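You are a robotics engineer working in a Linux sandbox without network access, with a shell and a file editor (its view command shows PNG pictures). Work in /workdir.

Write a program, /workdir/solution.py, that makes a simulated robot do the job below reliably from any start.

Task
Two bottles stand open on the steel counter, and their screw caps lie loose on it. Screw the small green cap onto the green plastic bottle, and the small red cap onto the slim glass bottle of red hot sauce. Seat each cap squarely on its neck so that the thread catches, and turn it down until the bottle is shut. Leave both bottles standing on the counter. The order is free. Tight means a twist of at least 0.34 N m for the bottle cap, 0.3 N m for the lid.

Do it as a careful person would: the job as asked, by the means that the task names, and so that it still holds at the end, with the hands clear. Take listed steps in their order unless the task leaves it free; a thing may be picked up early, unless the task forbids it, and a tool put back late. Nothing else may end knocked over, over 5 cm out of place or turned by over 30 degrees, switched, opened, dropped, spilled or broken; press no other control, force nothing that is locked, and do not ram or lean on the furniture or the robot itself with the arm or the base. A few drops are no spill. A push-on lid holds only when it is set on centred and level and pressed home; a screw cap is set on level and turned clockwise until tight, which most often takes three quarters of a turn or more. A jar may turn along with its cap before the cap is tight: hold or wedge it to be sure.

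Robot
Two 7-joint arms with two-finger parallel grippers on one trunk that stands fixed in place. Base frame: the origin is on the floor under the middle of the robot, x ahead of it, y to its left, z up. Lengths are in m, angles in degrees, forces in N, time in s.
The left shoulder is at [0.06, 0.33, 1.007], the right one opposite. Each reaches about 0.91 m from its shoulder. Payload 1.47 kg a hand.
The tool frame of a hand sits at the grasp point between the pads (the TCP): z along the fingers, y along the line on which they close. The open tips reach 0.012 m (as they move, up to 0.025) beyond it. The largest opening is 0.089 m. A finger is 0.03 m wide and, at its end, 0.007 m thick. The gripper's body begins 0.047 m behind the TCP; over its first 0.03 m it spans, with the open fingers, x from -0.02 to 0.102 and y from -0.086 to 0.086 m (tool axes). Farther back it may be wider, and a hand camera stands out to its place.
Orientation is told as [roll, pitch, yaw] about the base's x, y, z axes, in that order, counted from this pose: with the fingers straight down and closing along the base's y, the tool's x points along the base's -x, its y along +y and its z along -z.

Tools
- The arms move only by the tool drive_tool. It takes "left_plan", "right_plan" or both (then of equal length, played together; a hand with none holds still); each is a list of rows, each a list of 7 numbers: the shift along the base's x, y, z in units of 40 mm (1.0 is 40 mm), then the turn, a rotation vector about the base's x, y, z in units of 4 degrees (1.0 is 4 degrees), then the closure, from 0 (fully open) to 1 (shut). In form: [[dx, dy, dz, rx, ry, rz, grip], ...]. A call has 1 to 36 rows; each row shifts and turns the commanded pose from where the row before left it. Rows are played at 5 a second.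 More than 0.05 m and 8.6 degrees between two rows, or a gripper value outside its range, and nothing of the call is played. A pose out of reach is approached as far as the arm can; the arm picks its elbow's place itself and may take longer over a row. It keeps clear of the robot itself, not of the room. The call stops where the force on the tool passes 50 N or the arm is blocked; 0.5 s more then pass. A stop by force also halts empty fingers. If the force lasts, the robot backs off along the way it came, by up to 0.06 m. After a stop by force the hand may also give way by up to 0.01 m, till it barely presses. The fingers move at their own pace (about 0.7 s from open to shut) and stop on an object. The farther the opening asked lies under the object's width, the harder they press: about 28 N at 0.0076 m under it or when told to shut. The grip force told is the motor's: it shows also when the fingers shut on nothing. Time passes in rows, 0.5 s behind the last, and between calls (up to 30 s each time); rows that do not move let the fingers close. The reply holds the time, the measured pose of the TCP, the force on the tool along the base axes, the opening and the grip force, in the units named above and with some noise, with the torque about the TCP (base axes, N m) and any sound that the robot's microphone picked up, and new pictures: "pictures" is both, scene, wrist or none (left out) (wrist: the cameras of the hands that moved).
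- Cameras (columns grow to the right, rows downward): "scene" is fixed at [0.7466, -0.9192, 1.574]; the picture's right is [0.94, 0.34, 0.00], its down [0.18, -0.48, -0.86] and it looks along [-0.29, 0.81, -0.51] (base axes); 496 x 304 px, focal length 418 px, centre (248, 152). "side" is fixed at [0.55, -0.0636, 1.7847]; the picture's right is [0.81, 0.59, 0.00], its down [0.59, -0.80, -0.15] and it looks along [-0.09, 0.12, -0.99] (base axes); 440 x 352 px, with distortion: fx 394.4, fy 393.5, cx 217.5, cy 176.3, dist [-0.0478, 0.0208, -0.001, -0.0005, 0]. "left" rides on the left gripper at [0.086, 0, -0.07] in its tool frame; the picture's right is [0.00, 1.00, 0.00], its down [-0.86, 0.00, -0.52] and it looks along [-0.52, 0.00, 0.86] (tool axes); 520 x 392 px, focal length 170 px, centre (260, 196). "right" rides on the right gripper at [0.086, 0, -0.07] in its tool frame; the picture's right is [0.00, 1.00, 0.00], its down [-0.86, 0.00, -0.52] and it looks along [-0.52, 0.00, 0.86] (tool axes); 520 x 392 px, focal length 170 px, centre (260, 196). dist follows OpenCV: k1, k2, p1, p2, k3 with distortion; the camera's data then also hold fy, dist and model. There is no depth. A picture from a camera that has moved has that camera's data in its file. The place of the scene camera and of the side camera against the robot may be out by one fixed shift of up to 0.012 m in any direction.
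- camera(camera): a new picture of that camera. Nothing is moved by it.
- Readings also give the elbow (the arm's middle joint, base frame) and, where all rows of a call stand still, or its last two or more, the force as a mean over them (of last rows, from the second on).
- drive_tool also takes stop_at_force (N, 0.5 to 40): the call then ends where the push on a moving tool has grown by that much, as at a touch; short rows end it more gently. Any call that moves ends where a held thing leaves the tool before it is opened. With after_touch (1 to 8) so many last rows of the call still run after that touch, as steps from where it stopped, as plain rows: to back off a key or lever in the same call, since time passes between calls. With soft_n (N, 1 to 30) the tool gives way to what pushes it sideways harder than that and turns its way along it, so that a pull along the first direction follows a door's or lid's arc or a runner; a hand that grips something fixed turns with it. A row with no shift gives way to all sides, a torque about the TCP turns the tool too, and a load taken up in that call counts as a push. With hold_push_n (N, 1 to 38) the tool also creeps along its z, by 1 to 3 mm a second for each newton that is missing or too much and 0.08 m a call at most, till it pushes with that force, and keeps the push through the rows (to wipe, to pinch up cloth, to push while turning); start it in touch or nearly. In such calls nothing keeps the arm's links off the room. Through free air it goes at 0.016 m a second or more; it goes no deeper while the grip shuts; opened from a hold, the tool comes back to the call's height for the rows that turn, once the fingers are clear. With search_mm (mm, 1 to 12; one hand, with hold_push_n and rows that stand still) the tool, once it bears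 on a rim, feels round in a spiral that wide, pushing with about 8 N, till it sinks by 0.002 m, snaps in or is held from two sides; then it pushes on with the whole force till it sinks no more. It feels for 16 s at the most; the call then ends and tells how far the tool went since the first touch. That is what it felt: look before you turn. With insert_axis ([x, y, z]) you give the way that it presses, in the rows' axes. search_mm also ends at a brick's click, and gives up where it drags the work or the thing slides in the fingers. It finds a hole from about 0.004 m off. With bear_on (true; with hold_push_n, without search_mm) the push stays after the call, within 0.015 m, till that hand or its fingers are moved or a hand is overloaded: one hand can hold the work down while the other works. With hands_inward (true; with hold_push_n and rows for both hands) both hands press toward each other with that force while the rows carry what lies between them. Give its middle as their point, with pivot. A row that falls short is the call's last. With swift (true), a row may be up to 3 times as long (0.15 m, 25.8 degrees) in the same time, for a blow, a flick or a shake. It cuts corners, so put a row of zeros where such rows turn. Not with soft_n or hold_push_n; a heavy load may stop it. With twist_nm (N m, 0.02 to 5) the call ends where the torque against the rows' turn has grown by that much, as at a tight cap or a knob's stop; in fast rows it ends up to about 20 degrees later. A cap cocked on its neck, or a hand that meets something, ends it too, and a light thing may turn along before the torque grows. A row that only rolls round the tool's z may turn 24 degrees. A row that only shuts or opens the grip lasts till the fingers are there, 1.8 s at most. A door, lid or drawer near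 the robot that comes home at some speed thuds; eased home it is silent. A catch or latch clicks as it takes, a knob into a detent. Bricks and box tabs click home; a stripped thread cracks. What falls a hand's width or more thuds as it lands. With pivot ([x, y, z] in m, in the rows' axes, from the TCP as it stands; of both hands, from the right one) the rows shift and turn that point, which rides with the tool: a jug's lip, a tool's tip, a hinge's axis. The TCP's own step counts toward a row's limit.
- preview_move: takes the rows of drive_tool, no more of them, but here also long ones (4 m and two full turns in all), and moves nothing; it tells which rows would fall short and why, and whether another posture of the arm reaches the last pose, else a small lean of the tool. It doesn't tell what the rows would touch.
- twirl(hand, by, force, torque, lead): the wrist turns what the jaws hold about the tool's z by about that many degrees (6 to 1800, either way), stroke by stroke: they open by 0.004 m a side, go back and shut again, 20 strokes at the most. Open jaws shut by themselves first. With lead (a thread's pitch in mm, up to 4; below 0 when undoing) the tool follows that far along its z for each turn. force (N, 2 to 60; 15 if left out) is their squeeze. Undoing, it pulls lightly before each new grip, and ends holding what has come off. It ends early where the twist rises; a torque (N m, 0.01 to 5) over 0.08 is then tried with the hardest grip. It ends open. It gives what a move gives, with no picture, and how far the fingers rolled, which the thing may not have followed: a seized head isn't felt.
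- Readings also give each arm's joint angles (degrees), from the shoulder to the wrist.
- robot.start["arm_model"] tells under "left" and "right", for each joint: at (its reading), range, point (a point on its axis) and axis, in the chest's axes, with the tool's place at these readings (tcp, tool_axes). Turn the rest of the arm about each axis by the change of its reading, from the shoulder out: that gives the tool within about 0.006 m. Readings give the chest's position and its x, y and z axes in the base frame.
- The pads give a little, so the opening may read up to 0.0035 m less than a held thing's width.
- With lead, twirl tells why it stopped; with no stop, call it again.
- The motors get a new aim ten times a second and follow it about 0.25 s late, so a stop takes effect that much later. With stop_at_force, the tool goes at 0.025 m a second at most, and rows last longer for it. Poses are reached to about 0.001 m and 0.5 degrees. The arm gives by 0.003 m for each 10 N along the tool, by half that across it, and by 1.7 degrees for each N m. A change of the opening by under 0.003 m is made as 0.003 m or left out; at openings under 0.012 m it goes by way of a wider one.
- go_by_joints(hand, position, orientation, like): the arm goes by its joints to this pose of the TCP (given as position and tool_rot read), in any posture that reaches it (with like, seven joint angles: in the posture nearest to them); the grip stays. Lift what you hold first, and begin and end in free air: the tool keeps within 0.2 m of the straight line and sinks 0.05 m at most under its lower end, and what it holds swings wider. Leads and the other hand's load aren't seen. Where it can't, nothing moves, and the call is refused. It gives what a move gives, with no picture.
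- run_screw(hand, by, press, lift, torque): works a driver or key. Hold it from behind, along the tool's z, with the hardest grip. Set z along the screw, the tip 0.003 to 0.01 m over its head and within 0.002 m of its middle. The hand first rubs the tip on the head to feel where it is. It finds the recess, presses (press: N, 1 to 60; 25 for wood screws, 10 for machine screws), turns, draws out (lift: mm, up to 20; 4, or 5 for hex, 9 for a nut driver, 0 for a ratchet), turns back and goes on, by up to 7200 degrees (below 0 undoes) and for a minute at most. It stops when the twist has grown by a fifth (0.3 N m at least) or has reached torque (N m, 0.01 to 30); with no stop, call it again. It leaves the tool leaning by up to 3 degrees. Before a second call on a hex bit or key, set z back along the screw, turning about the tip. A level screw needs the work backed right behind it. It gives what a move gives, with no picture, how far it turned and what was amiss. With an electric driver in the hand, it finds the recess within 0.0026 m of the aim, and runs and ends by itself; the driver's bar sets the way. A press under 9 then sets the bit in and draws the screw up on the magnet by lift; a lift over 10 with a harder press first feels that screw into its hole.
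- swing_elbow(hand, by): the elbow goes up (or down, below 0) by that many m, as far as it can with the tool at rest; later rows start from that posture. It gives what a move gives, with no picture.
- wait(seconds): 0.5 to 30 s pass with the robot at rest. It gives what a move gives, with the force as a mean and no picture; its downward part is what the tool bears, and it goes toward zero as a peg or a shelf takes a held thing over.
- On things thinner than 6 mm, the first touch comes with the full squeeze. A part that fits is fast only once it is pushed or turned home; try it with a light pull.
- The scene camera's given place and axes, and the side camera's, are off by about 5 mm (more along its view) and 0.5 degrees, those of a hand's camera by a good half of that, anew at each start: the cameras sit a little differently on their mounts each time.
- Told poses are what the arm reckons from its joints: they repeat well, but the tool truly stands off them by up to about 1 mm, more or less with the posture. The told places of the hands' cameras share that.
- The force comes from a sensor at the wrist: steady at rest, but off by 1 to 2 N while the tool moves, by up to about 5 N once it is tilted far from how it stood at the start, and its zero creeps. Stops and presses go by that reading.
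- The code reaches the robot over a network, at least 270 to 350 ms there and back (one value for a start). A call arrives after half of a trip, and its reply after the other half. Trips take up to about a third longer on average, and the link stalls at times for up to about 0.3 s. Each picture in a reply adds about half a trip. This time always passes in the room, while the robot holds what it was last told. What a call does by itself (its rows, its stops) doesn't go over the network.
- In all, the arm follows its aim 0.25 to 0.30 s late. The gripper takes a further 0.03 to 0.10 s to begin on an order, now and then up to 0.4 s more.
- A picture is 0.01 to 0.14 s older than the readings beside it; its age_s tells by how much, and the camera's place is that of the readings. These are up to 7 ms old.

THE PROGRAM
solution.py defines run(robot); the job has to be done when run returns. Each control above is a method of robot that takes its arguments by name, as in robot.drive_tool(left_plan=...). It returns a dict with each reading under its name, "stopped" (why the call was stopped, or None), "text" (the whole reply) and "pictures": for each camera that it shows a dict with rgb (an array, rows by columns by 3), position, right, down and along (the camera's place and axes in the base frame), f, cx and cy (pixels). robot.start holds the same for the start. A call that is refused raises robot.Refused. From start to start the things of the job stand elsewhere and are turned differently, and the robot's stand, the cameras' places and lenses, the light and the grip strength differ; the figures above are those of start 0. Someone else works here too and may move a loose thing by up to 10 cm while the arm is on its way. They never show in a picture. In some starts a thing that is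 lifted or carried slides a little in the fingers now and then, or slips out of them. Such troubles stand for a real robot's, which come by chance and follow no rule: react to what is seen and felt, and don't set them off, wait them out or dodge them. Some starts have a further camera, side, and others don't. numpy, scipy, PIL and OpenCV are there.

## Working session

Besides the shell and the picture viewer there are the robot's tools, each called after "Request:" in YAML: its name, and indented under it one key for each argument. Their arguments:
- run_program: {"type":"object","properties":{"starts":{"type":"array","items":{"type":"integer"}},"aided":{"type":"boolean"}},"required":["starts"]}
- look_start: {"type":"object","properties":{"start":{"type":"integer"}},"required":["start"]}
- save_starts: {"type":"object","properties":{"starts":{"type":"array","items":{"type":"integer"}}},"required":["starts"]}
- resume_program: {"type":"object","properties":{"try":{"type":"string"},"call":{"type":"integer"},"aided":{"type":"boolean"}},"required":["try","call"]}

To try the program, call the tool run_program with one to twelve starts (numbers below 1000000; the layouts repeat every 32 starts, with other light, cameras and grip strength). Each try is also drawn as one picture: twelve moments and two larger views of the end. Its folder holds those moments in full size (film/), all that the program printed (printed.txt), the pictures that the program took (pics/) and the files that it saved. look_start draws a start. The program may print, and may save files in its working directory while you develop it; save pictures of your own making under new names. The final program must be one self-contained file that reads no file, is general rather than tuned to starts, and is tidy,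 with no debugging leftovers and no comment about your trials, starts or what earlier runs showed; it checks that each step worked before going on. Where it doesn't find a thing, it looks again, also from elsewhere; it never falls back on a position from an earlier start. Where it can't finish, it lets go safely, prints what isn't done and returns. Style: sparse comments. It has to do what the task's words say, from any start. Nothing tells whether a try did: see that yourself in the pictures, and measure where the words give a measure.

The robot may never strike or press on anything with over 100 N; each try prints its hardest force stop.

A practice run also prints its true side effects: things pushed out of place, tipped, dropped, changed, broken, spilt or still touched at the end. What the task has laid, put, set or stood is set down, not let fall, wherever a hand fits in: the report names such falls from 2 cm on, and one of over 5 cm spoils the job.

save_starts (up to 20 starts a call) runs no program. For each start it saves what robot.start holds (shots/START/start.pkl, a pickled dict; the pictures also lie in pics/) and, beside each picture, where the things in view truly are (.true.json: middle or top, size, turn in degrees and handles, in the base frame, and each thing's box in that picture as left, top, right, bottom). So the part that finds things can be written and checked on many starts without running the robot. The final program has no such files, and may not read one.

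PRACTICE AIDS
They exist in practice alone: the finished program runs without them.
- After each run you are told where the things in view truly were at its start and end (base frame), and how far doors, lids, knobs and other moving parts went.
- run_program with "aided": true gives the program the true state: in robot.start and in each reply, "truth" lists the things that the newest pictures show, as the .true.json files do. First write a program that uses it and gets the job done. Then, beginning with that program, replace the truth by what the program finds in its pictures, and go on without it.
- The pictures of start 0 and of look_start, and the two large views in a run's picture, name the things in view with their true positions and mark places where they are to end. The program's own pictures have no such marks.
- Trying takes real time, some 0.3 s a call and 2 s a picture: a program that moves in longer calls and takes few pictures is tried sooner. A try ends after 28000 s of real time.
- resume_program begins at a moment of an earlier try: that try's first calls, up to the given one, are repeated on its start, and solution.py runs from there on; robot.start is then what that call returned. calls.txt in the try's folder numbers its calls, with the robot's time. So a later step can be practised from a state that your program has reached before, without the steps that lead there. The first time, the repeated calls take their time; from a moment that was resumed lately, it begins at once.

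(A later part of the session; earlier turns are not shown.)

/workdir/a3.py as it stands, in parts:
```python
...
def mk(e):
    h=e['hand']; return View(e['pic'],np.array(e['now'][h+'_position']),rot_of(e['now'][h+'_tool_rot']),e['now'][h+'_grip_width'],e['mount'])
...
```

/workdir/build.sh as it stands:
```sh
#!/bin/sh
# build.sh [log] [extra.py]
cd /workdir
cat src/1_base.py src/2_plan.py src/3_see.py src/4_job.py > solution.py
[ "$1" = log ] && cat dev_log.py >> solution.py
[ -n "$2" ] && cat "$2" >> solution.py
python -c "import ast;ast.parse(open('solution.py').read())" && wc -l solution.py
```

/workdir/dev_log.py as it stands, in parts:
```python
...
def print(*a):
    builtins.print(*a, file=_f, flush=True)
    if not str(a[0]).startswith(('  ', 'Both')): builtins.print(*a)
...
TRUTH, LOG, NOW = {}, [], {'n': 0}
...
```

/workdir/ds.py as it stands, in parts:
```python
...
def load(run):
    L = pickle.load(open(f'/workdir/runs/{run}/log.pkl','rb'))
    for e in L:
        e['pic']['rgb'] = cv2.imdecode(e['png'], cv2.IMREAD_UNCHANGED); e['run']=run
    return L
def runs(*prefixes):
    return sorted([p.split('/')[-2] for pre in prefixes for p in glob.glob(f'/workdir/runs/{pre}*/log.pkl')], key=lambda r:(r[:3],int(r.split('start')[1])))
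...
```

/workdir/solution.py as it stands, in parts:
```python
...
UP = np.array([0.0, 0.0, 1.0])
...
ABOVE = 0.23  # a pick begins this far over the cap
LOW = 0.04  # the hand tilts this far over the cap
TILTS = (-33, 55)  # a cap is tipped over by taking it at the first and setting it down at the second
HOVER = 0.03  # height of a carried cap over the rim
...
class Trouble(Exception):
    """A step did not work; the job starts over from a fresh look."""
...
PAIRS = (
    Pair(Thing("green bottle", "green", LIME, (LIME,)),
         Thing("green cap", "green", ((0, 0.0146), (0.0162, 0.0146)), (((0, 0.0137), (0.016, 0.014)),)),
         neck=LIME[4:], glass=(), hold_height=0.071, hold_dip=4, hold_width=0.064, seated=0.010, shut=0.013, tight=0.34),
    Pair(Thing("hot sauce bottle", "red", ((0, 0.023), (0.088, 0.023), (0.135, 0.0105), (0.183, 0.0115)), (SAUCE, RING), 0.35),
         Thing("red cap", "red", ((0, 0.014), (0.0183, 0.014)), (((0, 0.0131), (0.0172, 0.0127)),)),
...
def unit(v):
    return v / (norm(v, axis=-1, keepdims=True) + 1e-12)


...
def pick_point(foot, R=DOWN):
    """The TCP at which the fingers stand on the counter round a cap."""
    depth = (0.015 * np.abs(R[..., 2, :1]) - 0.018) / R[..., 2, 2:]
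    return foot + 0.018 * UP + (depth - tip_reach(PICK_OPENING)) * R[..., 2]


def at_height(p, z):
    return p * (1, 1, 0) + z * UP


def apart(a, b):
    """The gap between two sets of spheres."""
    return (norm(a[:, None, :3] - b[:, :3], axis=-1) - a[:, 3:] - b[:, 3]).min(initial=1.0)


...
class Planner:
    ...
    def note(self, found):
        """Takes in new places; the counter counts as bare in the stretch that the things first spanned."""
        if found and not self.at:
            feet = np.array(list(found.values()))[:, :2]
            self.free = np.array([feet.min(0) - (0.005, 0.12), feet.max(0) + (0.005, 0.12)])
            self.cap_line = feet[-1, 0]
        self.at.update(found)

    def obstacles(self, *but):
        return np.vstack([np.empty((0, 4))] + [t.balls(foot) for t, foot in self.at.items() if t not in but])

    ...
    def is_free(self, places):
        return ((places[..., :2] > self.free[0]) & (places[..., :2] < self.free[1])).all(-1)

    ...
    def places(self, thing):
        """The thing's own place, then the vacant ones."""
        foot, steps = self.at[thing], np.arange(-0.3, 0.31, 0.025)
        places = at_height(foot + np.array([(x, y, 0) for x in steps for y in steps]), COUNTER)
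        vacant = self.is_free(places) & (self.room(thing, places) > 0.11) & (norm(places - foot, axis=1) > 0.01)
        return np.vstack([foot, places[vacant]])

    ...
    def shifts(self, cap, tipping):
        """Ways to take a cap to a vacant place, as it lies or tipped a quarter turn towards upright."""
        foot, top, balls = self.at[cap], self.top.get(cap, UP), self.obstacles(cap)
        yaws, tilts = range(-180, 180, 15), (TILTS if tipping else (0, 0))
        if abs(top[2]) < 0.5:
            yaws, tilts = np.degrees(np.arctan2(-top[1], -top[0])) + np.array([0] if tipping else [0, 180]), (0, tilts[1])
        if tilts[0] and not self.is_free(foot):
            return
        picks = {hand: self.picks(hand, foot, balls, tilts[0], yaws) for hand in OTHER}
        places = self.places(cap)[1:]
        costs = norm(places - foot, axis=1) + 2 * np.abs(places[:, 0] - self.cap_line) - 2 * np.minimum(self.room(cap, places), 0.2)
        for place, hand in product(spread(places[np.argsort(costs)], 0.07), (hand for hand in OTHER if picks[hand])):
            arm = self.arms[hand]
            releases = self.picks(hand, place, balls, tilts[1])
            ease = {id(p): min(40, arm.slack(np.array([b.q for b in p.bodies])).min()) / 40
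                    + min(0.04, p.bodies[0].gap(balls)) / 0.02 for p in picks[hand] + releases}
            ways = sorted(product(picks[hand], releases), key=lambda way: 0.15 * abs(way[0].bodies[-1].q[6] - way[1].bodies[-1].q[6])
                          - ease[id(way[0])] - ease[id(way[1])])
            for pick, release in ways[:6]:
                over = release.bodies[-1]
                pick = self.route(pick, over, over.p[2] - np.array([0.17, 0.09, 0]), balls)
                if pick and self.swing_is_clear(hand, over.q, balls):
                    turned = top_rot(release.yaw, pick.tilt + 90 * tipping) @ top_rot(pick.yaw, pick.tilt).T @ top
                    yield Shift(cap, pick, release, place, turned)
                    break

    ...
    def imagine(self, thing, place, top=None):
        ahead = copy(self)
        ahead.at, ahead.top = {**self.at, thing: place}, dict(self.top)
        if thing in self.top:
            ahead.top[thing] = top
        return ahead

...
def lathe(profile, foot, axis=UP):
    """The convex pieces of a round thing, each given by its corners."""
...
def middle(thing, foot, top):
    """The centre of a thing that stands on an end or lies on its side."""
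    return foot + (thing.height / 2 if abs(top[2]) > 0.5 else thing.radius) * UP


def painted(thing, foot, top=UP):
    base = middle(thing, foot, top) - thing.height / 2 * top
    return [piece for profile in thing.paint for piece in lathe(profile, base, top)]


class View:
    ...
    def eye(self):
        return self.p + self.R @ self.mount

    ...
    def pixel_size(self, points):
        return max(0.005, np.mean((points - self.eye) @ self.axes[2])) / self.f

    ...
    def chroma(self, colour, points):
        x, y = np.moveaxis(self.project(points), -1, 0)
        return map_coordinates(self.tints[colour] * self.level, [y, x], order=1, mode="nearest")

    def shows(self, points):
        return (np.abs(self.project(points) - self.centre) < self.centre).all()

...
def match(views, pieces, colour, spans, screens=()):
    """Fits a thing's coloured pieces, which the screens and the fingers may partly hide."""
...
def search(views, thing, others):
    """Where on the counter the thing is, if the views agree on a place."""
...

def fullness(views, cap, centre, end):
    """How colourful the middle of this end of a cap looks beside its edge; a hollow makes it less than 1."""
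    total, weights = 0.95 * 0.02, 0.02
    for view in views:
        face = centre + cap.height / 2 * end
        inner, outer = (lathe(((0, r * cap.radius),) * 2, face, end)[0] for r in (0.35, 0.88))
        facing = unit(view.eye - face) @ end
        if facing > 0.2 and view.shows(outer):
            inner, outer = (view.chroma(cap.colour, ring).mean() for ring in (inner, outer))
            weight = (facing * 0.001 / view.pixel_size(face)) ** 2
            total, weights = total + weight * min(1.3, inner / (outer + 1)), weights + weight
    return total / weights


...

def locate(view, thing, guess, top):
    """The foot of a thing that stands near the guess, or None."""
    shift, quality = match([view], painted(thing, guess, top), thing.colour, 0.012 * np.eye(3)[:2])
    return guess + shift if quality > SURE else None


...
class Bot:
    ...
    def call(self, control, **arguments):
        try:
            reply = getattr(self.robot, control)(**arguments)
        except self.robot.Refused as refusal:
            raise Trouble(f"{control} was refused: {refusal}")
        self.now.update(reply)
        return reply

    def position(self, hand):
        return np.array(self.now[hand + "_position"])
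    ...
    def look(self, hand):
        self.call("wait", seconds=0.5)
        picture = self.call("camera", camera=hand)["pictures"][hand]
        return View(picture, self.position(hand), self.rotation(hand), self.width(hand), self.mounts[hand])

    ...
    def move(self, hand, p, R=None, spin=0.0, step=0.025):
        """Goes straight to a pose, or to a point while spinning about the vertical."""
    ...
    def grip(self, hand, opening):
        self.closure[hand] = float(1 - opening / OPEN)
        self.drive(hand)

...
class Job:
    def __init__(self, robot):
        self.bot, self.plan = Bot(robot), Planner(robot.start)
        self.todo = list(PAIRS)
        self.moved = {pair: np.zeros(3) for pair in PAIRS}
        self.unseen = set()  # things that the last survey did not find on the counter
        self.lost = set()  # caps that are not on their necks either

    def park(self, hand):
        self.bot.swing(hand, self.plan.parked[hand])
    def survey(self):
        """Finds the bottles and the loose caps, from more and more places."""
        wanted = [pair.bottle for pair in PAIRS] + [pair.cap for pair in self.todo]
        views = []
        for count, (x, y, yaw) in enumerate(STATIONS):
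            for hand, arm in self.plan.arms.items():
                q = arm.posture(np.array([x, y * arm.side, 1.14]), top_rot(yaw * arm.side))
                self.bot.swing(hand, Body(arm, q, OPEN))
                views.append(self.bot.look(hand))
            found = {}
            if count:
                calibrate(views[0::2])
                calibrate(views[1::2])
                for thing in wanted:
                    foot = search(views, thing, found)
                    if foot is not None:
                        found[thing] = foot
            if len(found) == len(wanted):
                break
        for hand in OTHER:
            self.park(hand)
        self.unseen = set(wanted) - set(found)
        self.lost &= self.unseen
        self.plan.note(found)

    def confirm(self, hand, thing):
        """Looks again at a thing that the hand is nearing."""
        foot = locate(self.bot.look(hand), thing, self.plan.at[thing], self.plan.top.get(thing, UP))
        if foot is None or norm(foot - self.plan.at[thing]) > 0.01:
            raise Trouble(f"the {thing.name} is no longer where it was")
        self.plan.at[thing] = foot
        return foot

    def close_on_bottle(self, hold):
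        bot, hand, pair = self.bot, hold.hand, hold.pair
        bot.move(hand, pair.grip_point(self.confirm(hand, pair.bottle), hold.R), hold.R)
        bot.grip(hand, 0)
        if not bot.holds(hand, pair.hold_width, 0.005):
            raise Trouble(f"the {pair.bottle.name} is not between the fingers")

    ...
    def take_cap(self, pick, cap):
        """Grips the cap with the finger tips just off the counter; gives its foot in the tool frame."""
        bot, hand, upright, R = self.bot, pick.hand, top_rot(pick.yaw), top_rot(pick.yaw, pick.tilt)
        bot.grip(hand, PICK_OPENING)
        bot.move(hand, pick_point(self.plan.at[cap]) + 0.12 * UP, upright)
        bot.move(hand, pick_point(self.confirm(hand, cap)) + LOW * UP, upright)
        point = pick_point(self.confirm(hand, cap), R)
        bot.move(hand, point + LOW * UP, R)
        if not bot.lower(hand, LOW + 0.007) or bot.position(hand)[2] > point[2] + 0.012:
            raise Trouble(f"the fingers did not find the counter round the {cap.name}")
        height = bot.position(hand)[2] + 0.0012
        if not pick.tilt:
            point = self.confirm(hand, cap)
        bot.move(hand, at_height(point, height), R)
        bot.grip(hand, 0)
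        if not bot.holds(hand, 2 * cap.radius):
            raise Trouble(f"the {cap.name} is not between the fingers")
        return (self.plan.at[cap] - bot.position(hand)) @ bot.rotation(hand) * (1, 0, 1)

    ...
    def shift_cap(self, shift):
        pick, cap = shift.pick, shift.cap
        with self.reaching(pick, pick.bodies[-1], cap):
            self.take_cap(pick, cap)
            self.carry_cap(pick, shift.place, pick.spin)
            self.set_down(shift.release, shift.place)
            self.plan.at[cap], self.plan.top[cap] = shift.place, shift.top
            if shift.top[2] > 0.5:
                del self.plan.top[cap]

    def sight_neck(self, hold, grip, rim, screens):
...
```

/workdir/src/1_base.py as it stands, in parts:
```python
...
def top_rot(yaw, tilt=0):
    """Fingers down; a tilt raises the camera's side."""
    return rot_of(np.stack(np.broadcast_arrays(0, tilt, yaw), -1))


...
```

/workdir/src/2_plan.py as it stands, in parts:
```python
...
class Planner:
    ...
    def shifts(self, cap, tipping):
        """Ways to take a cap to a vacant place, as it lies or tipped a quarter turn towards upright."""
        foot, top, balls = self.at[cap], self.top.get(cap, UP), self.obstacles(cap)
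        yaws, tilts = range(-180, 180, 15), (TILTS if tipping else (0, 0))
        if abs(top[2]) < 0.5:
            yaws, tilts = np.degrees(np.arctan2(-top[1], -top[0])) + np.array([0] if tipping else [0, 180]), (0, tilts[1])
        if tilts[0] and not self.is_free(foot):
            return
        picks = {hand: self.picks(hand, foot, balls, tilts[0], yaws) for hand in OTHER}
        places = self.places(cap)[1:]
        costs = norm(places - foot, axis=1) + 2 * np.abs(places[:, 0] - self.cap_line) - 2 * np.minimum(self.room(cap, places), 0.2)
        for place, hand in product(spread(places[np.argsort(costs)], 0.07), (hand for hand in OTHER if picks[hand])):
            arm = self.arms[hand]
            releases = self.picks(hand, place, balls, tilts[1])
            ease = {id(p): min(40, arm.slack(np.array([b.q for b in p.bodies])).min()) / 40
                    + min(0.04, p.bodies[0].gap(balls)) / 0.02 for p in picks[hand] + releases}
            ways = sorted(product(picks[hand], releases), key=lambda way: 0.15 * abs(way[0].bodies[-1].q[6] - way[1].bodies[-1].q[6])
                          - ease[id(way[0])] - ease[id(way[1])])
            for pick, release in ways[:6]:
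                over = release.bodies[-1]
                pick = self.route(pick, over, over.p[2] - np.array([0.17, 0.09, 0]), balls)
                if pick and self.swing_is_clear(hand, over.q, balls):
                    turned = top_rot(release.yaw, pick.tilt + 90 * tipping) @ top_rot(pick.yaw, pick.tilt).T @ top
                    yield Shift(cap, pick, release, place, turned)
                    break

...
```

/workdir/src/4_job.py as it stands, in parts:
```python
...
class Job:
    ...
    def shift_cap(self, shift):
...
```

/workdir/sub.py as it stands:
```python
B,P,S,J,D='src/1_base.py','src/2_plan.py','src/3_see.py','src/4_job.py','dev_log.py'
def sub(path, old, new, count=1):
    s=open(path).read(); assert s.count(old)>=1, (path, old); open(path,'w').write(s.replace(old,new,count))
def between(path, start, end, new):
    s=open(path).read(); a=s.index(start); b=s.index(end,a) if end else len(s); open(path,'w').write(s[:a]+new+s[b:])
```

```bash
cd /workdir; cp -r src bak/v2; cat > /tmp/e.py <<'EOF'
import sys; sys.path.insert(0,'/workdir')
from sub import *
sub(B,'LOW = 0.04 ','LOW = 0.03 ')
sub(B,'TILTS = (-33, 55)','TILTS = (55, -35)')
sub(B,'''    depth = (0.015 * np.abs(R[..., 2, :1]) - 0.018) / R[..., 2, 2:]
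    return foot + 0.018 * UP +''','''    depth = (0.015 * np.abs(R[..., 2, :1]) - 0.017) / R[..., 2, 2:]
    return foot + 0.017 * UP +''')
# planner
sub(P,'''    def obstacles(self''','''    def lay(self, cap, foot, top):
        self.at[cap], self.top[cap] = foot, top
        if top[2] > 0.5:
            del self.top[cap]

    def obstacles(self''')
sub(P,'''np.array([0] if tipping else [0, 180]), (0, tilts[1])''','''np.array([0] if tipping else [0, 180]), (0, tilts[0])''')
sub(P,'''        places = self.places(cap)[1:]
        costs =''','''        places = self.places(cap)[1:]
        drops = np.array([ABOVE - (LOW if self.is_free(foot) else 2 * LOW), 0.09, 0])
        costs =''')
sub(P,'over.p[2] - np.array([0.17, 0.09, 0]), balls)','over.p[2] - drops, balls)')
# see
between(S,'def fullness(','def locate(','''def hollowness(view, cap, centre, end):
    """Above 0 if this end of a cap is darker in its middle than at its edge; 0 if it can't be told."""
    face = centre + cap.height / 2 * end
    inner, outer = (lathe(((0, r * cap.radius),) * 2, face, end)[0] for r in (0.35, 0.88))
    if unit(view.eye - face) @ end < 0.3 or view.pixel_size(face) > 0.001 or not view.shows(outer):
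        return 0.0
    return 0.85 - view.chroma(cap.colour, inner).mean() / (view.chroma(cap.colour, outer).mean() + 1)


def attitude(views, cap, foot, believed):
    """Where a cap lies, and where its closed end points; only a close view tells the ends apart."""
    tops = [UP] + [np.array([np.cos(a), np.sin(a), 0]) for a in np.radians(range(0, 180, 12))]
    fits = [match(views, painted(cap, foot, top), cap.colour, 0.009 * np.eye(3)[:2]) for top in tops]
    (shift, _), top = max(zip(fits, tops), key=lambda pair: pair[0][1] + 0.03 * pair[1][2])
    centre, top = middle(cap, foot + shift, top), np.copysign(1, top @ believed) * top
    return foot + shift, min(top, -top, key=lambda end: hollowness(views[0], cap, centre, end))


''')
# job
sub(J,'''        self.now.update(reply)
        return reply''','''        self.now.update(reply)
        if "left the tool" in (reply.get("stopped") or ""):
            raise Trouble("what the hand held has slipped out")
        return reply''')
sub(J,'''        self.lost = set()  # caps that are not on their necks either
''','''        self.lost = set()  # caps that are not on their necks either
        self.handled = set()  # caps that may have come to lie any way up
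''')
sub(J,'''        self.plan.note(found)
''','''        self.plan.note(found)
        for cap in self.handled & set(found):
            self.plan.lay(cap, *attitude(views, cap, found[cap], self.plan.top.get(cap, UP)))
''')
sub(J,'''    def close_on_bottle(self''','''    def inspect(self, hand, cap):
        """Checks from close by which way up a cap lies."""
        believed = self.plan.top.get(cap, UP)
        foot, top = attitude([self.bot.look(hand)], cap, self.plan.at[cap], believed)
        if top @ believed < 0.9:
            self.plan.lay(cap, foot, top)
            raise Trouble(f"the {cap.name} has turned over")

    def close_on_bottle(self''')
sub(J,'''        point = pick_point(self.confirm(hand, cap), R)
''','''        if cap in self.handled:
            self.inspect(hand, cap)
        point = pick_point(self.confirm(hand, cap), R)
''')
sub(J,'''        if not pick.tilt:
            point = self.confirm(hand, cap)
        bot.move(hand, at_height(point, height), R)
        bot.grip(hand, 0)
''','''        if cap not in self.plan.top:
            point = self.confirm(hand, cap)
        bot.move(hand, at_height(point, height), R)
        self.handled.add(cap)
        bot.grip(hand, 0)
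''')
sub(J,'''            self.plan.at[cap], self.plan.top[cap] = shift.place, shift.top
            if shift.top[2] > 0.5:
                del self.plan.top[cap]
''','''            self.plan.lay(cap, shift.place, shift.top)
''')
sub(P,'''        if thing in self.top:
            ahead.top[thing] = top
''','''        if thing in self.top:
            ahead.top[thing] = top
''')
EOF
python /tmp/e.py; ./build.sh; cat > a7.py <<'EOF'
import ds, time, sys
from solution import *
from a3 import mk
def ev(run, idx):
    L=ds.load(run); V=[mk(L[i]) for i in idx]; found={}
    for th in [p.bottle for p in PAIRS]+[p.cap for p in PAIRS]:
        f=search(V,th,found); t=L[idx[-1]]['truth'].get(th.name)
        if f is not None: found[th]=f
        if 'cap' in th.name and t:
            if f is None: print(run,idx,th.name,t['tilt'],'NOT FOUND',t['centre']); continue
            g,top=attitude(V,th,f,UP)
            print(run,idx,th.name,t['tilt'],np.round(1000*(f-t['centre'])[:2],1),np.round(1000*(g-t['centre'])[:2],1),top.round(2))
for idx in ((0,1,2,3),(8,9,10,11),(20,21,22,23),(30,31,32,33),(42,43,44,45)): ev('026_start3',idx)
for run in ds.runs('019','020'): ev(run,(0,1,2,3))
EOF
export OMP_NUM_THREADS=1; python a7.py
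```

```text
1176 solution.py
026_start3 (0, 1, 2, 3) green cap 0 [-0.4  0.1] [-0.4  0.1] [0. 0. 1.]
026_start3 (0, 1, 2, 3) red cap 0 [-0.8  0.4] [-0.8  0.4] [0. 0. 1.]
026_start3 (8, 9, 10, 11) green cap 180 [0.3 0.7] [0.3 0.7] [0. 0. 1.]
026_start3 (8, 9, 10, 11) red cap 90 [-0.3 -0.3] [-0.6  0.8] [0.1  0.99 0.  ]
026_start3 (20, 21, 22, 23) green cap 180 [-0.1  0.5] [-0.1  0.5] [0. 0. 1.]
026_start3 (20, 21, 22, 23) red cap 180 [-0.5  1. ] [-0.5  1. ] [0. 0. 1.]
026_start3 (30, 31, 32, 33) green cap 180 [0.4 0.3] [0.4 0.3] [0. 0. 1.]
026_start3 (30, 31, 32, 33) red cap 90 [1.4 1.3] [0.1 0.7] [0.98 0.21 0.  ]
026_start3 (42, 43, 44, 45) green cap 180 [-0.6 -0.2] [-0.6 -0.2] [0. 0. 1.]
026_start3 (42, 43, 44, 45) red cap 90 [1.4 1.3] [0.1 0.7] [0.98 0.21 0.  ]
019_start0 (0, 1, 2, 3) green cap 0 [-0.9 -0.2] [-0.9 -0.2] [0. 0. 1.]
019_start0 (0, 1, 2, 3) red cap 0 [ 0.4 -0.1] [ 0.4 -0.1] [0. 0. 1.]
020_start1 (0, 1, 2, 3) green cap 0 [-0.4 -0.8] [-0.4 -0.8] [0. 0. 1.]
020_start1 (0, 1, 2, 3) red cap 0 [-2.3 -1.1] [-2.6 -1.1] [0. 0. 1.]
020_start2 (0, 1, 2, 3) green cap 0 [ 0.  -1.8] [ 0.4 -1.6] [0. 0. 1.]
020_start2 (0, 1, 2, 3) red cap 0 [ 1.9 -0.9] [ 2. -1.] [0. 0. 1.]
020_start3 (0, 1, 2, 3) green cap 0 [-0.4 -0.2] [-0.4 -0.2] [0. 0. 1.]
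020_start3 (0, 1, 2, 3) red cap 0 [-0.6  0.3] [-0.6  0.3] [0. 0. 1.]
020_start4 (0, 1, 2, 3) green cap 0 [0.7 0. ] [0.7 0. ] [0. 0. 1.]
020_start4 (0, 1, 2, 3) red cap 0 [-0.3  0.1] [-0.3  0.1] [0. 0. 1.]
020_start5 (0, 1, 2, 3) green cap 0 [-1.  -0.1] [-1.  -0.1] [0. 0. 1.]
020_start5 (0, 1, 2, 3) red cap 0 [-0.4 -0.5] [-0.4 -0.5] [0. 0. 1.]
020_start6 (0, 1, 2, 3) green cap 0 [ 2.7 -1.1] [ 3.  -1.1] [0. 0. 1.]
020_start6 (0, 1, 2, 3) red cap 0 [ 3.9 -0.1] [ 3.9 -0.1] [0. 0. 1.]
020_start7 (0, 1, 2, 3) green cap 0 [ 0.  -1.6] [ 0.  -1.6] [0. 0. 1.]
020_start7 (0, 1, 2, 3) red cap 0 [ 4.  -0.4] [ 4.  -0.4] [0. 0. 1.]
020_start8 (0, 1, 2, 3) green cap 0 [-0.2 -0.2] [-0.2 -0.2] [0. 0. 1.]
020_start8 (0, 1, 2, 3) red cap 0 [-0.5 -0.2] [-0.2 -0.1] [0. 0. 1.]
020_start9 (0, 1, 2, 3) green cap 0 [ 0.6 -0.5] [ 0.6 -0.5] [0. 0. 1.]
020_start9 (0, 1, 2, 3) red cap 0 [-0.7 -0.3] [-1.  0.] [0. 0. 1.]
020_start10 (0, 1, 2, 3) green cap 0 [-1.2  1.3] [-1.   1.3] [0. 0. 1.]
020_start10 (0, 1, 2, 3) red cap 0 [-1.6  1.2] [-1.4  0.5] [-0.5   0.87  0.  ]
020_start11 (0, 1, 2, 3) green cap 0 [-2.  -0.1] [-2.  -0.1] [0. 0. 1.]
020_start11 (0, 1, 2, 3) red cap 0 [-0.8 -0.5] [-0.8 -0.5] [0. 0. 1.]
020_start12 (0, 1, 2, 3) green cap 0 [-1.3 -0.3] [-1.3 -0.3] [0. 0. 1.]
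020_start12 (0, 1, 2, 3) red cap 0 [ 0.4 -1.6] [ 0.4 -1.6] [0. 0. 1.]
```

```bash
cd /workdir; cat > /tmp/e.py <<'EOF'
import sys; sys.path.insert(0,'/workdir')
from sub import *
sub(J,'''        self.plan.note(found)
        for cap in self.handled & set(found):
            self.plan.lay(cap, *attitude(views, cap, found[cap], self.plan.top.get(cap, UP)))
''','''        for cap in self.handled & set(found):
            if norm(found[cap] - self.plan.at[cap]) > 0.007:
                self.plan.lay(cap, *attitude(views, cap, found.pop(cap), self.plan.top.get(cap, UP)))
        self.plan.note(found)
''')
EOF
python /tmp/e.py
cat > x5.py <<'EOF'
# first pick of each cap is tipped over on purpose (to practise recovery): green -> twice (upside down), red -> once (side)
_work = Job.work
def work(self):
    n = NOW.setdefault('tips', 0)
    if n < 3:
        NOW['tips'] += 1
        cap = PAIRS[0].cap if n < 2 else PAIRS[1].cap
        real = self.plan.top.get(cap, UP); self.plan.top[cap] = -real
        sh = next(self.plan.shifts(cap, True), None)
        print('  inject', cap.name, real, sh and (sh.pick.yaw, sh.pick.tilt, sh.release.yaw, sh.release.tilt, sh.place))
        self.handled.discard(cap)
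        if real[2] < 0.5: self.plan.top[cap] = -real
        try: self.shift_cap(sh)
        finally: self.plan.lay(cap, sh.place, UP if n else -sh.top)
        print('  true', TRUTH[cap])
        return True
    return _work(self)
Job.work = work
ROUNDS = 12
EOF
./build.sh log x5.py; export OMP_NUM_THREADS=1; (python tplan.py 0 16 5 drop > /tmp/t1.txt & python tplan.py 16 32 5 drop > /tmp/t2.txt; wait); cut -c1-230 /tmp/t1.txt /tmp/t2.txt
```

```text
1269 solution.py
0 red cap [0.602 0.024] down  | g l y-5 c0.3 | r r y0 c0.0 sh[ 0 13] CLEARING | SHIFT r l [-7  8] t55,-35 y120,60 h0.96 | SHIFT r l [0 3] t0,55 y60,-120 h0.85 | r r y15 c1.0 sh[-5  5] | home 6.6s
1 green cap [ 0.62 -0.31] down  | r r y0 c0.6 sh[ 0 -2] | SHIFT g r [-7  0] t0,0 y45,45 h0.88 | SHIFT g r [-2  0] t55,-35 y-105,-105 h0.85 | SHIFT g r [ 0 -2] t0,55 y-105,-105 h0.85 | g l y40 c0.1 5.3s
2 green cap [ 0.605 -0.301] side  | SHIFT g r [-7 -2] t0,55 y-69,-90 h0.88 | g l y5 c0.0 | r r y5 c0.7 sh[ 0 -5] 2.0s
3 green cap [ 0.402 -0.154]  | r r y-45 c0.2 | r l y-85 c0.6 sh[ 0 28] CLEARING | g l y0 c0.4 | home 6.2s
4 red cap [0.52  0.472] down  | r r y-15 c0.0 sh[ 0 -2] CLEARING | g l y-85 c1.2 sh[-10  -5] | SHIFT r l [ 0 -7] t0,0 y-165,-180 h0.88 | SHIFT r l [ 0 -2] t55,-35 y-105,-105 h0.85 | SHIFT r l [0 3] t0,55 y-105,-105 h0.85 | r r y-1
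5 green cap [ 0.562 -0.025] side  | r r y15 c1.2 sh[-10  -5] | g r y-35 c0.1 sh[  0 -20] CLEARING | SHIFT g l [-2  0] t0,55 y84,105 h0.85 | g l y-15 c0.1 | home 7.2s
6 red cap [0.517 0.293] side  | SHIFT r l [-2  0] t0,55 y-129,-120 h0.85 | r r y-40 c0.1 | g l y-85 c0.3 1.9s
7 red cap [0.614 0.385] down  | g l y-20 c1.3 sh[ 0 -5] | SHIFT r l [-5  0] t0,0 y-45,-45 h0.88 | SHIFT r l [ 0 -2] t55,-35 y105,105 h0.85 | SHIFT r l [ 0 -2] t0,55 y105,105 h0.85 | r r y-25 c0.7 sh[-5  0] 5.8s
8 green cap [ 0.557 -0.129]  | g l y25 c1.7 | g r y85 c0.3 sh[  0 -17] CLEARING | r r y20 c0.9 | home 6.6s
9 green cap [ 0.519 -0.106] side  | r r y0 c0.0 | g l y0 c0.5 sh[  0 -27] CLEARING | SHIFT g l [0 3] t0,55 y-97,-135 h0.85 | g l y-10 c0.7 | home 4.2s
10 red cap [0.594 0.299] side  | SHIFT r l [-5  0] t0,55 y154,105 h0.85 | r r y-15 c0.7 sh[-5  0] | g l y-10 c0.7 sh[0 5] 3.0s
11 green cap [ 0.648 -0.485] down  | r r y5 c1.1 sh[0 5] | SHIFT g r [-5 10] t0,0 y30,45 h0.88 | SHIFT g r [0 3] t55,-35 y-105,105 h0.85 | SHIFT g r [ 0 -2] t0,55 y105,-105 h0.85 | g l y-25 c0.5 6.4s
12 red cap [0.623 0.312] side  | SHIFT r l [-10  -7] t0,55 y-61,-45 h0.96 | g l y45 c0.1 | r r y35 c1.1 2.6s
13 green cap [ 0.614 -0.148] side  | SHIFT g r [-7  8] t0,55 y100,120 h0.85 | g l y-20 c0.1 | r r y75 c1.0 sh[ 0 -5] 3.2s
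14 red cap [0.653 0.26 ]  | r r y35 c0.2 | g l y45 c0.8 sh[-2 -5] 2.5s
15 red cap [0.467 0.233]  | g l y10 c0.0 | g r y-40 c0.1 sh[  0 -22] CLEARING | r r y-25 c0.8 sh[-5  5] | home 7.9s
16 red cap [0.467 0.248] down  | g l y-70 c1.9 sh[-7 15] | SHIFT r l [8 0] t0,0 y-60,-60 h0.88 | SHIFT r l [ 0 -2] t55,-35 y90,90 h0.85 | SHIFT r l [ 0 -2] t0,55 y90,90 h0.85 | r r y-10 c0.7 sh[-5  0] 4.6s
17 green cap [ 0.596 -0.284]  | g l y15 c0.0 | r r y20 c0.9 sh[ 0 -7] 1.5s
18 green cap [ 0.457 -0.349] down  | SHIFT g r [8 0] t0,0 y-45,-45 h0.88 | SHIFT g r [ 0 -2] t55,-35 y-105,-105 h0.85 | SHIFT g r [ 0 -2] t0,55 y-105,-105 h0.85 | g l y0 c0.0 | r r y15 c0.0 sh[ 0 10] CLEARING | SHIFT r l [ 0 -5] t
19 red cap [0.508 0.318] down  | g l y45 c0.1 | SHIFT r l [-2  8] t0,0 y105,120 h0.88 | SHIFT r l [-2  0] t55,-35 y120,120 h0.85 | SHIFT r l [3 0] t0,55 y120,120 h0.85 | r r y10 c0.9 3.2s
20 red cap [0.476 0.094] side  | SHIFT r l [5 8] t0,55 y12,75 h0.85 | g l y15 c0.1 | g r y-35 c0.1 sh[  0 -22] CLEARING | r r y-20 c0.6 sh[-2  0] | home 5.3s
21 red cap [0.661 0.238]  | r r y-10 c0.8 sh[-7  3] | g l y-20 c0.9 sh[0 3] 7.9s
22 green cap [ 0.563 -0.159] side  | SHIFT g r [-7  0] t0,55 y162,135 h0.85 | r r y10 c0.5 | g l y20 c0.7 sh[-2  3] 4.7s
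23 red cap [0.458 0.319] side  | SHIFT r l [3 5] t0,55 y37,90 h0.88 | g l y20 c0.1 | r r y35 c0.7 2.5s
24 red cap [0.501 0.245] side  | SHIFT r l [ 3 18] t0,55 y9,90 h1.05 | g l y35 c0.1 | r r y30 c0.7 2.2s
25 green cap [ 0.48  -0.058] down  | r r y20 c1.4 sh[-7 -7] | SHIFT g r [  5 -10] t0,0 y90,75 h0.88 | SHIFT g r [ 0 -2] t55,-35 y120,120 h0.85 | SHIFT g r [ 0 -2] t0,55 y120,120 h0.85 | g l y15 c0.7 sh[-5  0] 6.5s
26 red cap [0.559 0.382]  | r r y-10 c0.0 | g l y-15 c0.5 1.9s
27 red cap [0.612 0.251] side  | r l y10 c0.0 sh[0 3] CLEARING | g l y-15 c3.9 sh[-5 20] HIGH | r l y15 c0.0 sh[-2  0] CLEARING | SHIFT r l [ -2 -12] t0,0 y171,135 h0.88 | SHIFT r l [-5  8] t0,55 y-45,-120 h0.85 | r r y-15 c0.1 | 
28 red cap [0.604 0.035]  | g l y5 c0.1 | r r y-20 c0.5 2.2s
29 green cap [ 0.452 -0.218] side  | SHIFT g r [8 0] t0,55 y-19,-75 h0.88 | r r y-5 c0.9 sh[  0 -10] | g l y55 c2.6 sh[-10  -7] 2.7s
30 green cap [ 0.609 -0.166] down  | r r y-30 c0.1 | SHIFT g r [-7 -2] t0,0 y-120,-120 h0.88 | SHIFT g r [-2  0] t55,-35 y165,-165 h0.85 | SHIFT g r [3 0] t0,55 y-165,165 h0.85 | g l y-25 c1.0 sh[ 0 -7] 4.5s
31 red cap [0.562 0.316] side  | SHIFT r l [-7  5] t0,55 y-40,-45 h0.85 | r r y10 c0.1 | g l y35 c0.6 sh[-2  0] 2.9s
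```

```bash
cd /workdir; cat > /tmp/e.py <<'EOF'
import sys; sys.path.insert(0,'/workdir')
from sub import *
sub(P,'top_rot(release.yaw, pick.tilt + 90 * tipping) @','top_rot(release.yaw, release.tilt) @')
EOF
python /tmp/e.py; ./build.sh log x5.py; export OMP_NUM_THREADS=1; (python tplan.py 0 16 5 drop > /tmp/t1.txt & python tplan.py 16 32 5 drop > /tmp/t2.txt; wait); grep -h "down" /tmp/t1.txt /tmp/t2.txt | cut -c1-330; grep -c '!!!' /tmp/t?.txt
```

```text
1269 solution.py
0 red cap [0.602 0.024] down  | g l y-5 c0.3 | r r y0 c0.0 sh[ 0 13] CLEARING | SHIFT r l [-7  8] t55,-35 y120,60 h0.96 | SHIFT r l [0 3] t0,55 y-120,-120 h0.85 | r r y15 c1.0 sh[-5  5] | home 6.7s
1 green cap [ 0.62 -0.31] down  | r r y0 c0.6 sh[ 0 -2] | SHIFT g r [-7  0] t0,0 y45,45 h0.88 | SHIFT g r [-2  0] t55,-35 y-105,-105 h0.85 | SHIFT g r [ 0 -2] t0,55 y75,90 h0.85 | g l y40 c0.1 5.0s
4 red cap [0.52  0.472] down  | r r y-15 c0.0 sh[ 0 -2] CLEARING | g l y-85 c1.2 sh[-10  -5] | SHIFT r l [ 0 -7] t0,0 y-165,-180 h0.88 | SHIFT r l [ 0 -2] t55,-35 y-105,-105 h0.85 | SHIFT r l [0 3] t0,55 y75,90 h0.85 | r r y-15 c0.1 12.4s
7 red cap [0.614 0.385] down  | g l y-20 c1.3 sh[ 0 -5] | SHIFT r l [-5  0] t0,0 y-45,-45 h0.88 | SHIFT r l [ 0 -2] t55,-35 y105,105 h0.85 | SHIFT r l [ 0 -2] t0,55 y-75,-90 h0.85 | r r y-25 c0.7 sh[-5  0] 5.9s
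11 green cap [ 0.648 -0.485] down  | r r y5 c1.1 sh[0 5] | SHIFT g r [-5 10] t0,0 y30,45 h0.88 | SHIFT g r [0 3] t55,-35 y-105,105 h0.85 | SHIFT g r [ 0 -2] t0,55 y-75,-90 h0.85 | g l y-25 c0.5 7.1s
16 red cap [0.467 0.248] down  | g l y-70 c1.9 sh[-7 15] | SHIFT r l [8 0] t0,0 y-60,-60 h0.88 | SHIFT r l [ 0 -2] t55,-35 y90,90 h0.85 | SHIFT r l [ 0 -2] t0,55 y-90,-105 h0.85 | r r y-10 c0.7 sh[-5  0] 4.5s
18 green cap [ 0.457 -0.349] down  | SHIFT g r [8 0] t0,0 y-45,-45 h0.88 | SHIFT g r [ 0 -2] t55,-35 y-105,-105 h0.85 | SHIFT g r [ 0 -2] t0,55 y75,60 h0.85 | g l y0 c0.0 | r r y15 c0.0 sh[ 0 10] CLEARING | SHIFT r l [ 0 -5] t0,0 y45,45 h0.85 | r r y25 c0.8 | home 110.9s
19 red cap [0.508 0.318] down  | g l y45 c0.1 | SHIFT r l [-2  8] t0,0 y105,120 h0.88 | SHIFT r l [-2  0] t55,-35 y120,120 h0.85 | SHIFT r l [3 0] t0,55 y-60,-45 h0.85 | r r y10 c0.9 3.0s
25 green cap [ 0.48  -0.058] down  | r r y20 c1.4 sh[-7 -7] | SHIFT g r [  5 -10] t0,0 y90,75 h0.88 | SHIFT g r [ 0 -2] t55,-35 y120,120 h0.85 | SHIFT g r [ 0 -2] t0,55 y-60,-75 h0.85 | g l y15 c0.7 sh[-5  0] 6.6s
30 green cap [ 0.609 -0.166] down  | r r y-30 c0.1 | SHIFT g r [-7 -2] t0,0 y-120,-120 h0.88 | SHIFT g r [-2  0] t55,-35 y165,-165 h0.85 | SHIFT g r [3 0] t0,0 y195,-120 h0.85 | SHIFT g r [-2  0] t0,55 y60,165 h0.96 | g l y-30 c1.4 sh[-2 -7] 5.3s
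/tmp/t1.txt:0
/tmp/t2.txt:0
```

Request:
run_program:
  starts: [25,26,28]
  aided: true

```text
start 25: the program ran to its end; ended at 1352 s after 674 calls; force stops 0; side effects: lime bottle/cap tipped; picture: runs/027_start25/film.png
truly, at the start (base frame, m): lime juice bottle middle [0.627, 0.026, 0.871], turned -32.0 degrees; hot sauce bottle middle [0.614, 0.181, 0.891], turned -158.0 degrees; lid middle [0.53, 0.23, 0.809], turned 180.0 degrees; bottle cap middle [0.53, -0.23, 0.808], turned 180.0 degrees
truly, at the end (base frame, m): lime juice bottle middle [0.627, 0.026, 0.871], turned -32.0 degrees; hot sauce bottle middle [0.614, 0.186, 0.891], turned -155.0 degrees
truly, parts that move: left press dial turns from 0 (shut) to 240 (open) degrees: 0 at the start, 0 to 0 on the way, 0 at the end; right counter drawer slides from 0 (shut) to 380 (open) mm: 0 at the start, 0 to 0 on the way, 0 at the end; dial turns from 0 (shut) to 355 (open) degrees: 0 at the start, 0 to 0 on the way, 0 at the end
Looking again: the hot sauce bottle is not seen from above.
Looking again: the hot sauce bottle is not seen from above.
Looking again: the hot sauce bottle is not seen from above.
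Looking again: the hot sauce bottle is not seen from above.
Looking again: the hot sauce bottle is not seen from above.
Looking again: the hot sauce bottle is not seen from above.
Looking again: the hot sauce bottle is not seen from above.
Looking again: the hot sauce bottle is not seen from above.
Not done: the green cap is not screwed on; the red cap is not screwed on.

start 26: the program ran to its end; ended at 1086 s after 573 calls; force stops 0; side effects: lime bottle/cap tipped; picture: runs/027_start26/film.png
truly, at the start (base frame, m): lime juice bottle middle [0.466, -0.111, 0.871], turned -155.0 degrees; hot sauce bottle middle [0.529, 0.035, 0.891], turned 16.0 degrees; lid middle [0.48, 0.23, 0.809], turned 180.0 degrees; bottle cap middle [0.48, -0.23, 0.808], turned 180.0 degrees
truly, at the end (base frame, m): lime juice bottle middle [0.466, -0.111, 0.871], turned -155.0 degrees; hot sauce bottle middle [0.528, 0.01, 0.891], turned 14.0 degrees
truly, parts that move: right counter drawer slides from 0 (shut) to 380 (open) mm: 0 at the start, 0 to 0 on the way, 0 at the end; left press dial turns from 0 (shut) to 240 (open) degrees: 0 at the start, 0 to 0 on the way, 0 at the end; left counter drawer slides from 0 (shut) to 380 (open) mm: 0 at the start, 0 to 0 on the way, 0 at the end
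Looking again: what the hand held has slipped out.
Looking again: what the hand held has slipped out.
Looking again: the green cap has turned over.
Looking again: the hot sauce bottle is not seen from above.
Looking again: the hot sauce bottle is not seen from above.
Looking again: what the hand held has slipped out.
Looking again: the red cap has turned over.
Not done: the green cap is not screwed on; the red cap is not screwed on.

start 28: the program ran to its end; ended at 997 s after 470 calls; force stops 0; side effects: lime bottle/cap tipped; picture: runs/027_start28/film.png
truly, at the start (base frame, m): lime juice bottle middle [0.506, -0.092, 0.871], turned 132.0 degrees; hot sauce bottle middle [0.584, 0.148, 0.891], turned 32.0 degrees; lid middle [0.53, 0.23, 0.809], turned 180.0 degrees; bottle cap middle [0.53, -0.23, 0.808], turned 180.0 degrees
truly, at the end (base frame, m): lime juice bottle middle [0.506, -0.092, 0.871], turned 132.0 degrees; hot sauce bottle middle [0.584, 0.148, 0.891], turned 32.0 degrees
truly, parts that move: right counter drawer slides from 0 (shut) to 380 (open) mm: 0 at the start, 0 to 0 on the way, 0 at the end; left counter drawer slides from 0 (shut) to 380 (open) mm: 0 at the start, 0 to 0 on the way, 0 at the end; dial turns from 0 (shut) to 355 (open) degrees: 0 at the start, 0 to 0 on the way, 0 at the end
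Looking again: the red cap has turned over.
Looking again: the red cap has turned over.
Looking again: the red cap has turned over.
Looking again: the green cap has turned over.
Looking again: the hot sauce bottle is not seen from above.
Not done: the green cap is not screwed on; the red cap is not screwed on.
```

```bash
cd /workdir; for s in 25 26 28; do echo == $s; grep -v "search" runs/027_start$s/dev.txt | cut -c1-200 | head -120; done | grep -v "locate \|lower" | head -150
```

```text
== 25
  inject green cap [0. 0. 1.] (120, 55, 120, -35, array([ 0.5303, -0.253 ,  0.8   ]))
  true {'name': 'bottle cap', 'centre': [0.523, -0.243, 0.815], 'size': [0.029, 0.029, 0.016], 'yaw': -150.0, 'tilt': 90, 'foot_top_z': [0.795, 0.834]}
  inject green cap [ 0.6691 -0.7431 -0.    ] (np.float64(-48.00000000000001), 0, -75, 55, array([ 0.5237, -0.2659,  0.8   ]))
  true {'name': 'bottle cap', 'centre': [0.528, -0.275, 0.808], 'size': [0.029, 0.029, 0.016], 'yaw': -131.0, 'tilt': 180, 'foot_top_z': [0.8, 0.816]}
  inject red cap [0. 0. 1.] (105, 55, 165, -35, array([0.5284, 0.3307, 0.8   ]))
  true {'name': 'lid', 'centre': [0.52, 0.33, 0.814], 'size': [0.028, 0.028, 0.018], 'yaw': -105.0, 'tilt': 90, 'foot_top_z': [0.8, 0.828]}
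  shift 129 red cap left from [0.5175 0.3317 0.8   ] [1. 0. 0.] -180.0 0 to [0.5425 0.3317 0.8   ] [ 0.1485 -0.554   0.8192] 105 55 height 0.883
  step 168 red cap right 5.0 [0. 0. 0.] lift 0.0 True
   view 33 call 184 locate_rim hot sauce bottle q 0.83 [-0.4 -0.5 -0.2]
   view 38 call 206 locate_cap red cap q 0.68 [ 0.1  0.3 -0.9]
   view 38 sideways q 0.00 None
Looking again: the hot sauce bottle is not seen from above.
  step 233 red cap right 5.0 [0. 0. 0.] lift 0.0 True
   view 47 call 249 locate_rim hot sauce bottle q 0.83 [-1.5 -0.9  0.4]
   view 52 call 271 locate_cap red cap q 0.68 [-0.1  1.1 -0.7]
   view 52 sideways q 0.00 None
Looking again: the hot sauce bottle is not seen from above.
  step 298 red cap right 5.0 [0. 0. 0.] lift 0.0 True
   view 61 call 314 locate_rim hot sauce bottle q 0.83 [-1.3 -0.7 -0.2]
   view 66 call 336 locate_cap red cap q 0.65 [ 0.  -1.3 -1.1]
   view 66 sideways q 0.00 None
Looking again: the hot sauce bottle is not seen from above.
  step 363 red cap right 10.0 [0. 0. 0.] lift 0.0 True
   view 75 call 379 locate_rim hot sauce bottle q 0.85 [-1.4 -0.5 -0.2]
   view 80 call 401 locate_cap red cap q 0.60 [ 0.5 -0.9 -0.5]
   view 80 sideways q 0.00 None
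Looking again: the hot sauce bottle is not seen from above.
  step 428 red cap right 10.0 [0. 0. 0.] lift 0.0 True
   view 89 call 444 locate_rim hot sauce bottle q 0.84 [-1.3 -1.2 -0.3]
   view 94 call 466 locate_cap red cap q 0.59 [ 0.1 -1.5  0.2]
   view 94 sideways q 0.00 None
Looking again: the hot sauce bottle is not seen from above.
  step 493 red cap right 10.0 [0. 0. 0.] lift 0.0 True
   view 103 call 509 locate_rim hot sauce bottle q 0.84 [-1.4 -0.6 -0.7]
   view 108 call 531 locate_cap red cap q 0.66 [-0.2  0.3 -0.8]
   view 108 sideways q 0.00 None
Looking again: the hot sauce bottle is not seen from above.
  step 558 red cap right 10.0 [0. 0. 0.] lift 0.0 True
   view 117 call 574 locate_rim hot sauce bottle q 0.84 [-1.  -1.5 -0.5]
   view 122 call 596 locate_cap red cap q 0.61 [ 1.  -1.1 -1.4]
   view 122 sideways q 0.00 None
== 26
  inject green cap [0. 0. 1.] (-120, 55, -135, -35, array([ 0.4782, -0.3059,  0.8   ]))
Looking again: what the hand held has slipped out.
  inject green cap [-0. -0. -1.] (-105, 55, -105, -35, array([ 0.4714, -0.3348,  0.8   ]))
  true {'name': 'bottle cap', 'centre': [0.461, -0.342, 0.814], 'size': [0.029, 0.029, 0.016], 'yaw': 164.0, 'tilt': 90, 'foot_top_z': [0.796, 0.833]}
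  inject red cap [0. 0. 1.] (-120, 55, -120, -35, array([0.4806, 0.255 , 0.8   ]))
  true {'name': 'lid', 'centre': [0.468, 0.246, 0.814], 'size': [0.028, 0.028, 0.018], 'yaw': 150.0, 'tilt': 90, 'foot_top_z': [0.8, 0.828]}
  shift 125 green cap right from [ 0.4592 -0.3465  0.8   ] [0.309  0.9511 0.    ] -108.0 0 to [ 0.4842 -0.3465  0.8   ] [0.1485 0.554  0.8192] -105 55 height 0.883
  shift 164 red cap left from [0.4686 0.2483 0.8   ] [0.5   0.866 0.   ] -120.00000000000001 0 to [0.4686 0.2733 0.8   ] [0.2868 0.4967 0.8192] -120 55 height 0.853
  step 203 green cap left 5.0 [0. 0. 0.] lift 0.0 True
   view 40 call 219 locate_rim green bottle q 0.50 [ 0.8  0.4 -1.3]
Looking again: what the hand held has slipped out.
  step 258 green cap left 5.0 [0. 0. 0.] lift 0.0 True
   view 53 call 274 locate_rim green bottle q 0.50 [ 0.5  0.1 -0.5]
Looking again: the green cap has turned over.
  step 304 red cap right -10.0 [0. 0. 0.] lift 0.0 True
   view 64 call 320 locate_rim hot sauce bottle q 0.84 [0.3 1.4 0.7]
   view 69 call 342 locate_cap red cap q 0.77 [-0.2  0.3 -0.5]
   view 69 sideways q 0.00 None
Looking again: the hot sauce bottle is not seen from above.
  step 369 red cap right -10.0 [0. 0. 0.] lift 0.0 True
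   view 78 call 385 locate_rim hot sauce bottle q 0.84 [0.3 1.5 0.6]
   view 83 call 407 locate_cap red cap q 0.79 [-0.7  0.8 -0.3]
   view 83 sideways q 0.00 None
Looking again: the hot sauce bottle is not seen from above.
  step 434 red cap right -10.0 [0. 0. 0.] lift 0.0 True
   view 92 call 450 locate_rim hot sauce bottle q 0.83 [0.1 1.2 0.4]
Looking again: what the hand held has slipped out.
  step 488 red cap right -10.0 [ 0.    -0.025  0.   ] lift 0.004 True
   view 106 call 513 locate_rim hot sauce bottle q 0.83 [-1.   1.6  1. ]
Looking again: the red cap has turned over.
  shift 543 red cap left from [0.4789 0.1876 0.8   ] [-0. -0. -1.] 75 55 to [0.4789 0.2126 0.8   ] [ 0.2588  0.9659 -0.    ] 75 -35 height 0.853
Not done: the green cap is not screwed on; the red cap is not screwed on.
  end t 1085.5 calls 570 pics 116
== 28
  inject green cap [0. 0. 1.] (-105, 55, -120, -35, array([ 0.5296, -0.2801,  0.8   ]))
  true {'name': 'bottle cap', 'centre': [0.517, -0.285, 0.815], 'size': [0.029, 0.029, 0.016], 'yaw': 150.0, 'tilt': 90, 'foot_top_z': [0.796, 0.833]}
  inject green cap [0.6691 0.7431 0.    ] (np.float64(48.00000000000001), 0, 60, 55, array([ 0.5409, -0.2849,  0.8   ]))
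  true {'name': 'bottle cap', 'centre': [0.547, -0.275, 0.808], 'size': [0.029, 0.029, 0.016], 'yaw': 167.0, 'tilt': 180, 'foot_top_z': [0.8, 0.816]}
  inject red cap [0. 0. 1.] (90, 55, 135, -35, array([0.5306, 0.3291, 0.8   ]))
  true {'name': 'lid', 'centre': [0.521, 0.337, 0.814], 'size': [0.028, 0.028, 0.018], 'yaw': -134.0, 'tilt': 90, 'foot_top_z': [0.8, 0.828]}
  shift 129 red cap left from [0.5213 0.3376 0.8   ] [0.5   0.866 0.   ] -120.00000000000001 0 to [0.5463 0.3376 0.8   ] [0.2868 0.4967 0.8192] -120 55 height 0.853
Looking again: the red cap has turned over.
  shift 155 red cap left from [0.5204 0.3384 0.8   ] [-0.6691  0.7431  0.    ] -48.00000000000001 0 to [0.5454 0.3384 0.8   ] [0.2868 0.4967 0.8192] -120 55 height 0.853
  shift 194 red cap left from [0.5378 0.327  0.8   ] [0.6691 0.7431 0.    ] -132.0 0 to [0.5128 0.327  0.8   ] [0.1485 0.554  0.8192] -105 55 height 0.853
Looking again: the red cap has turned over.
  shift 220 red cap left from [0.5385 0.3278 0.8   ] [-0. -0. -1.] 90 55 to [0.5135 0.3278 0.8   ] [ 0.2588  0.9659 -0.    ] 75 -35 height 0.853
  shift 267 red cap left from [0.5201 0.3361 0.8   ] [0.5   0.866 0.   ] -120.00000000000001 0 to [0.5451 0.3361 0.8   ] [0.2868 0.4967 0.8192] -120 55 height 0.853
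  shift 306 red cap left from [0.5439 0.3239 0.8   ] [0.9781 0.2079 0.    ] -168.0 0 to [0.5189 0.3239 0.8   ] [0.2868 0.4967 0.8192] -120 55 height 0.853
Looking again: the red cap has turned over.
  step 332 green cap left 5.0 [0. 0. 0.] lift 0.0 True
   view 67 call 348 locate_rim green bottle q 0.52 [0.4 0.6 1.4]
Looking again: the green cap has turned over.
  shift 378 green cap right from [ 0.5458 -0.2752  0.8   ] [-0. -0. -1.] -105 55 to [ 0.5208 -0.3002  0.8   ] [-0.5   -0.866  0.   ] -120 -35 height 0.853
  step 419 red cap right 0.0 [0. 0. 0.] lift 0.0 True
   view 85 call 435 locate_rim hot sauce bottle q 0.81 [ 0.9 -0.4  1.1]
   view 90 call 457 locate_cap red cap q 0.72 [ 0.7 -0.4 -0.5]
   view 90 sideways q 0.00 None
Looking again: the hot sauce bottle is not seen from above.
Not done: the green cap is not screwed on; the red cap is not screwed on.
  end t 997.1 calls 470 pics 91
```

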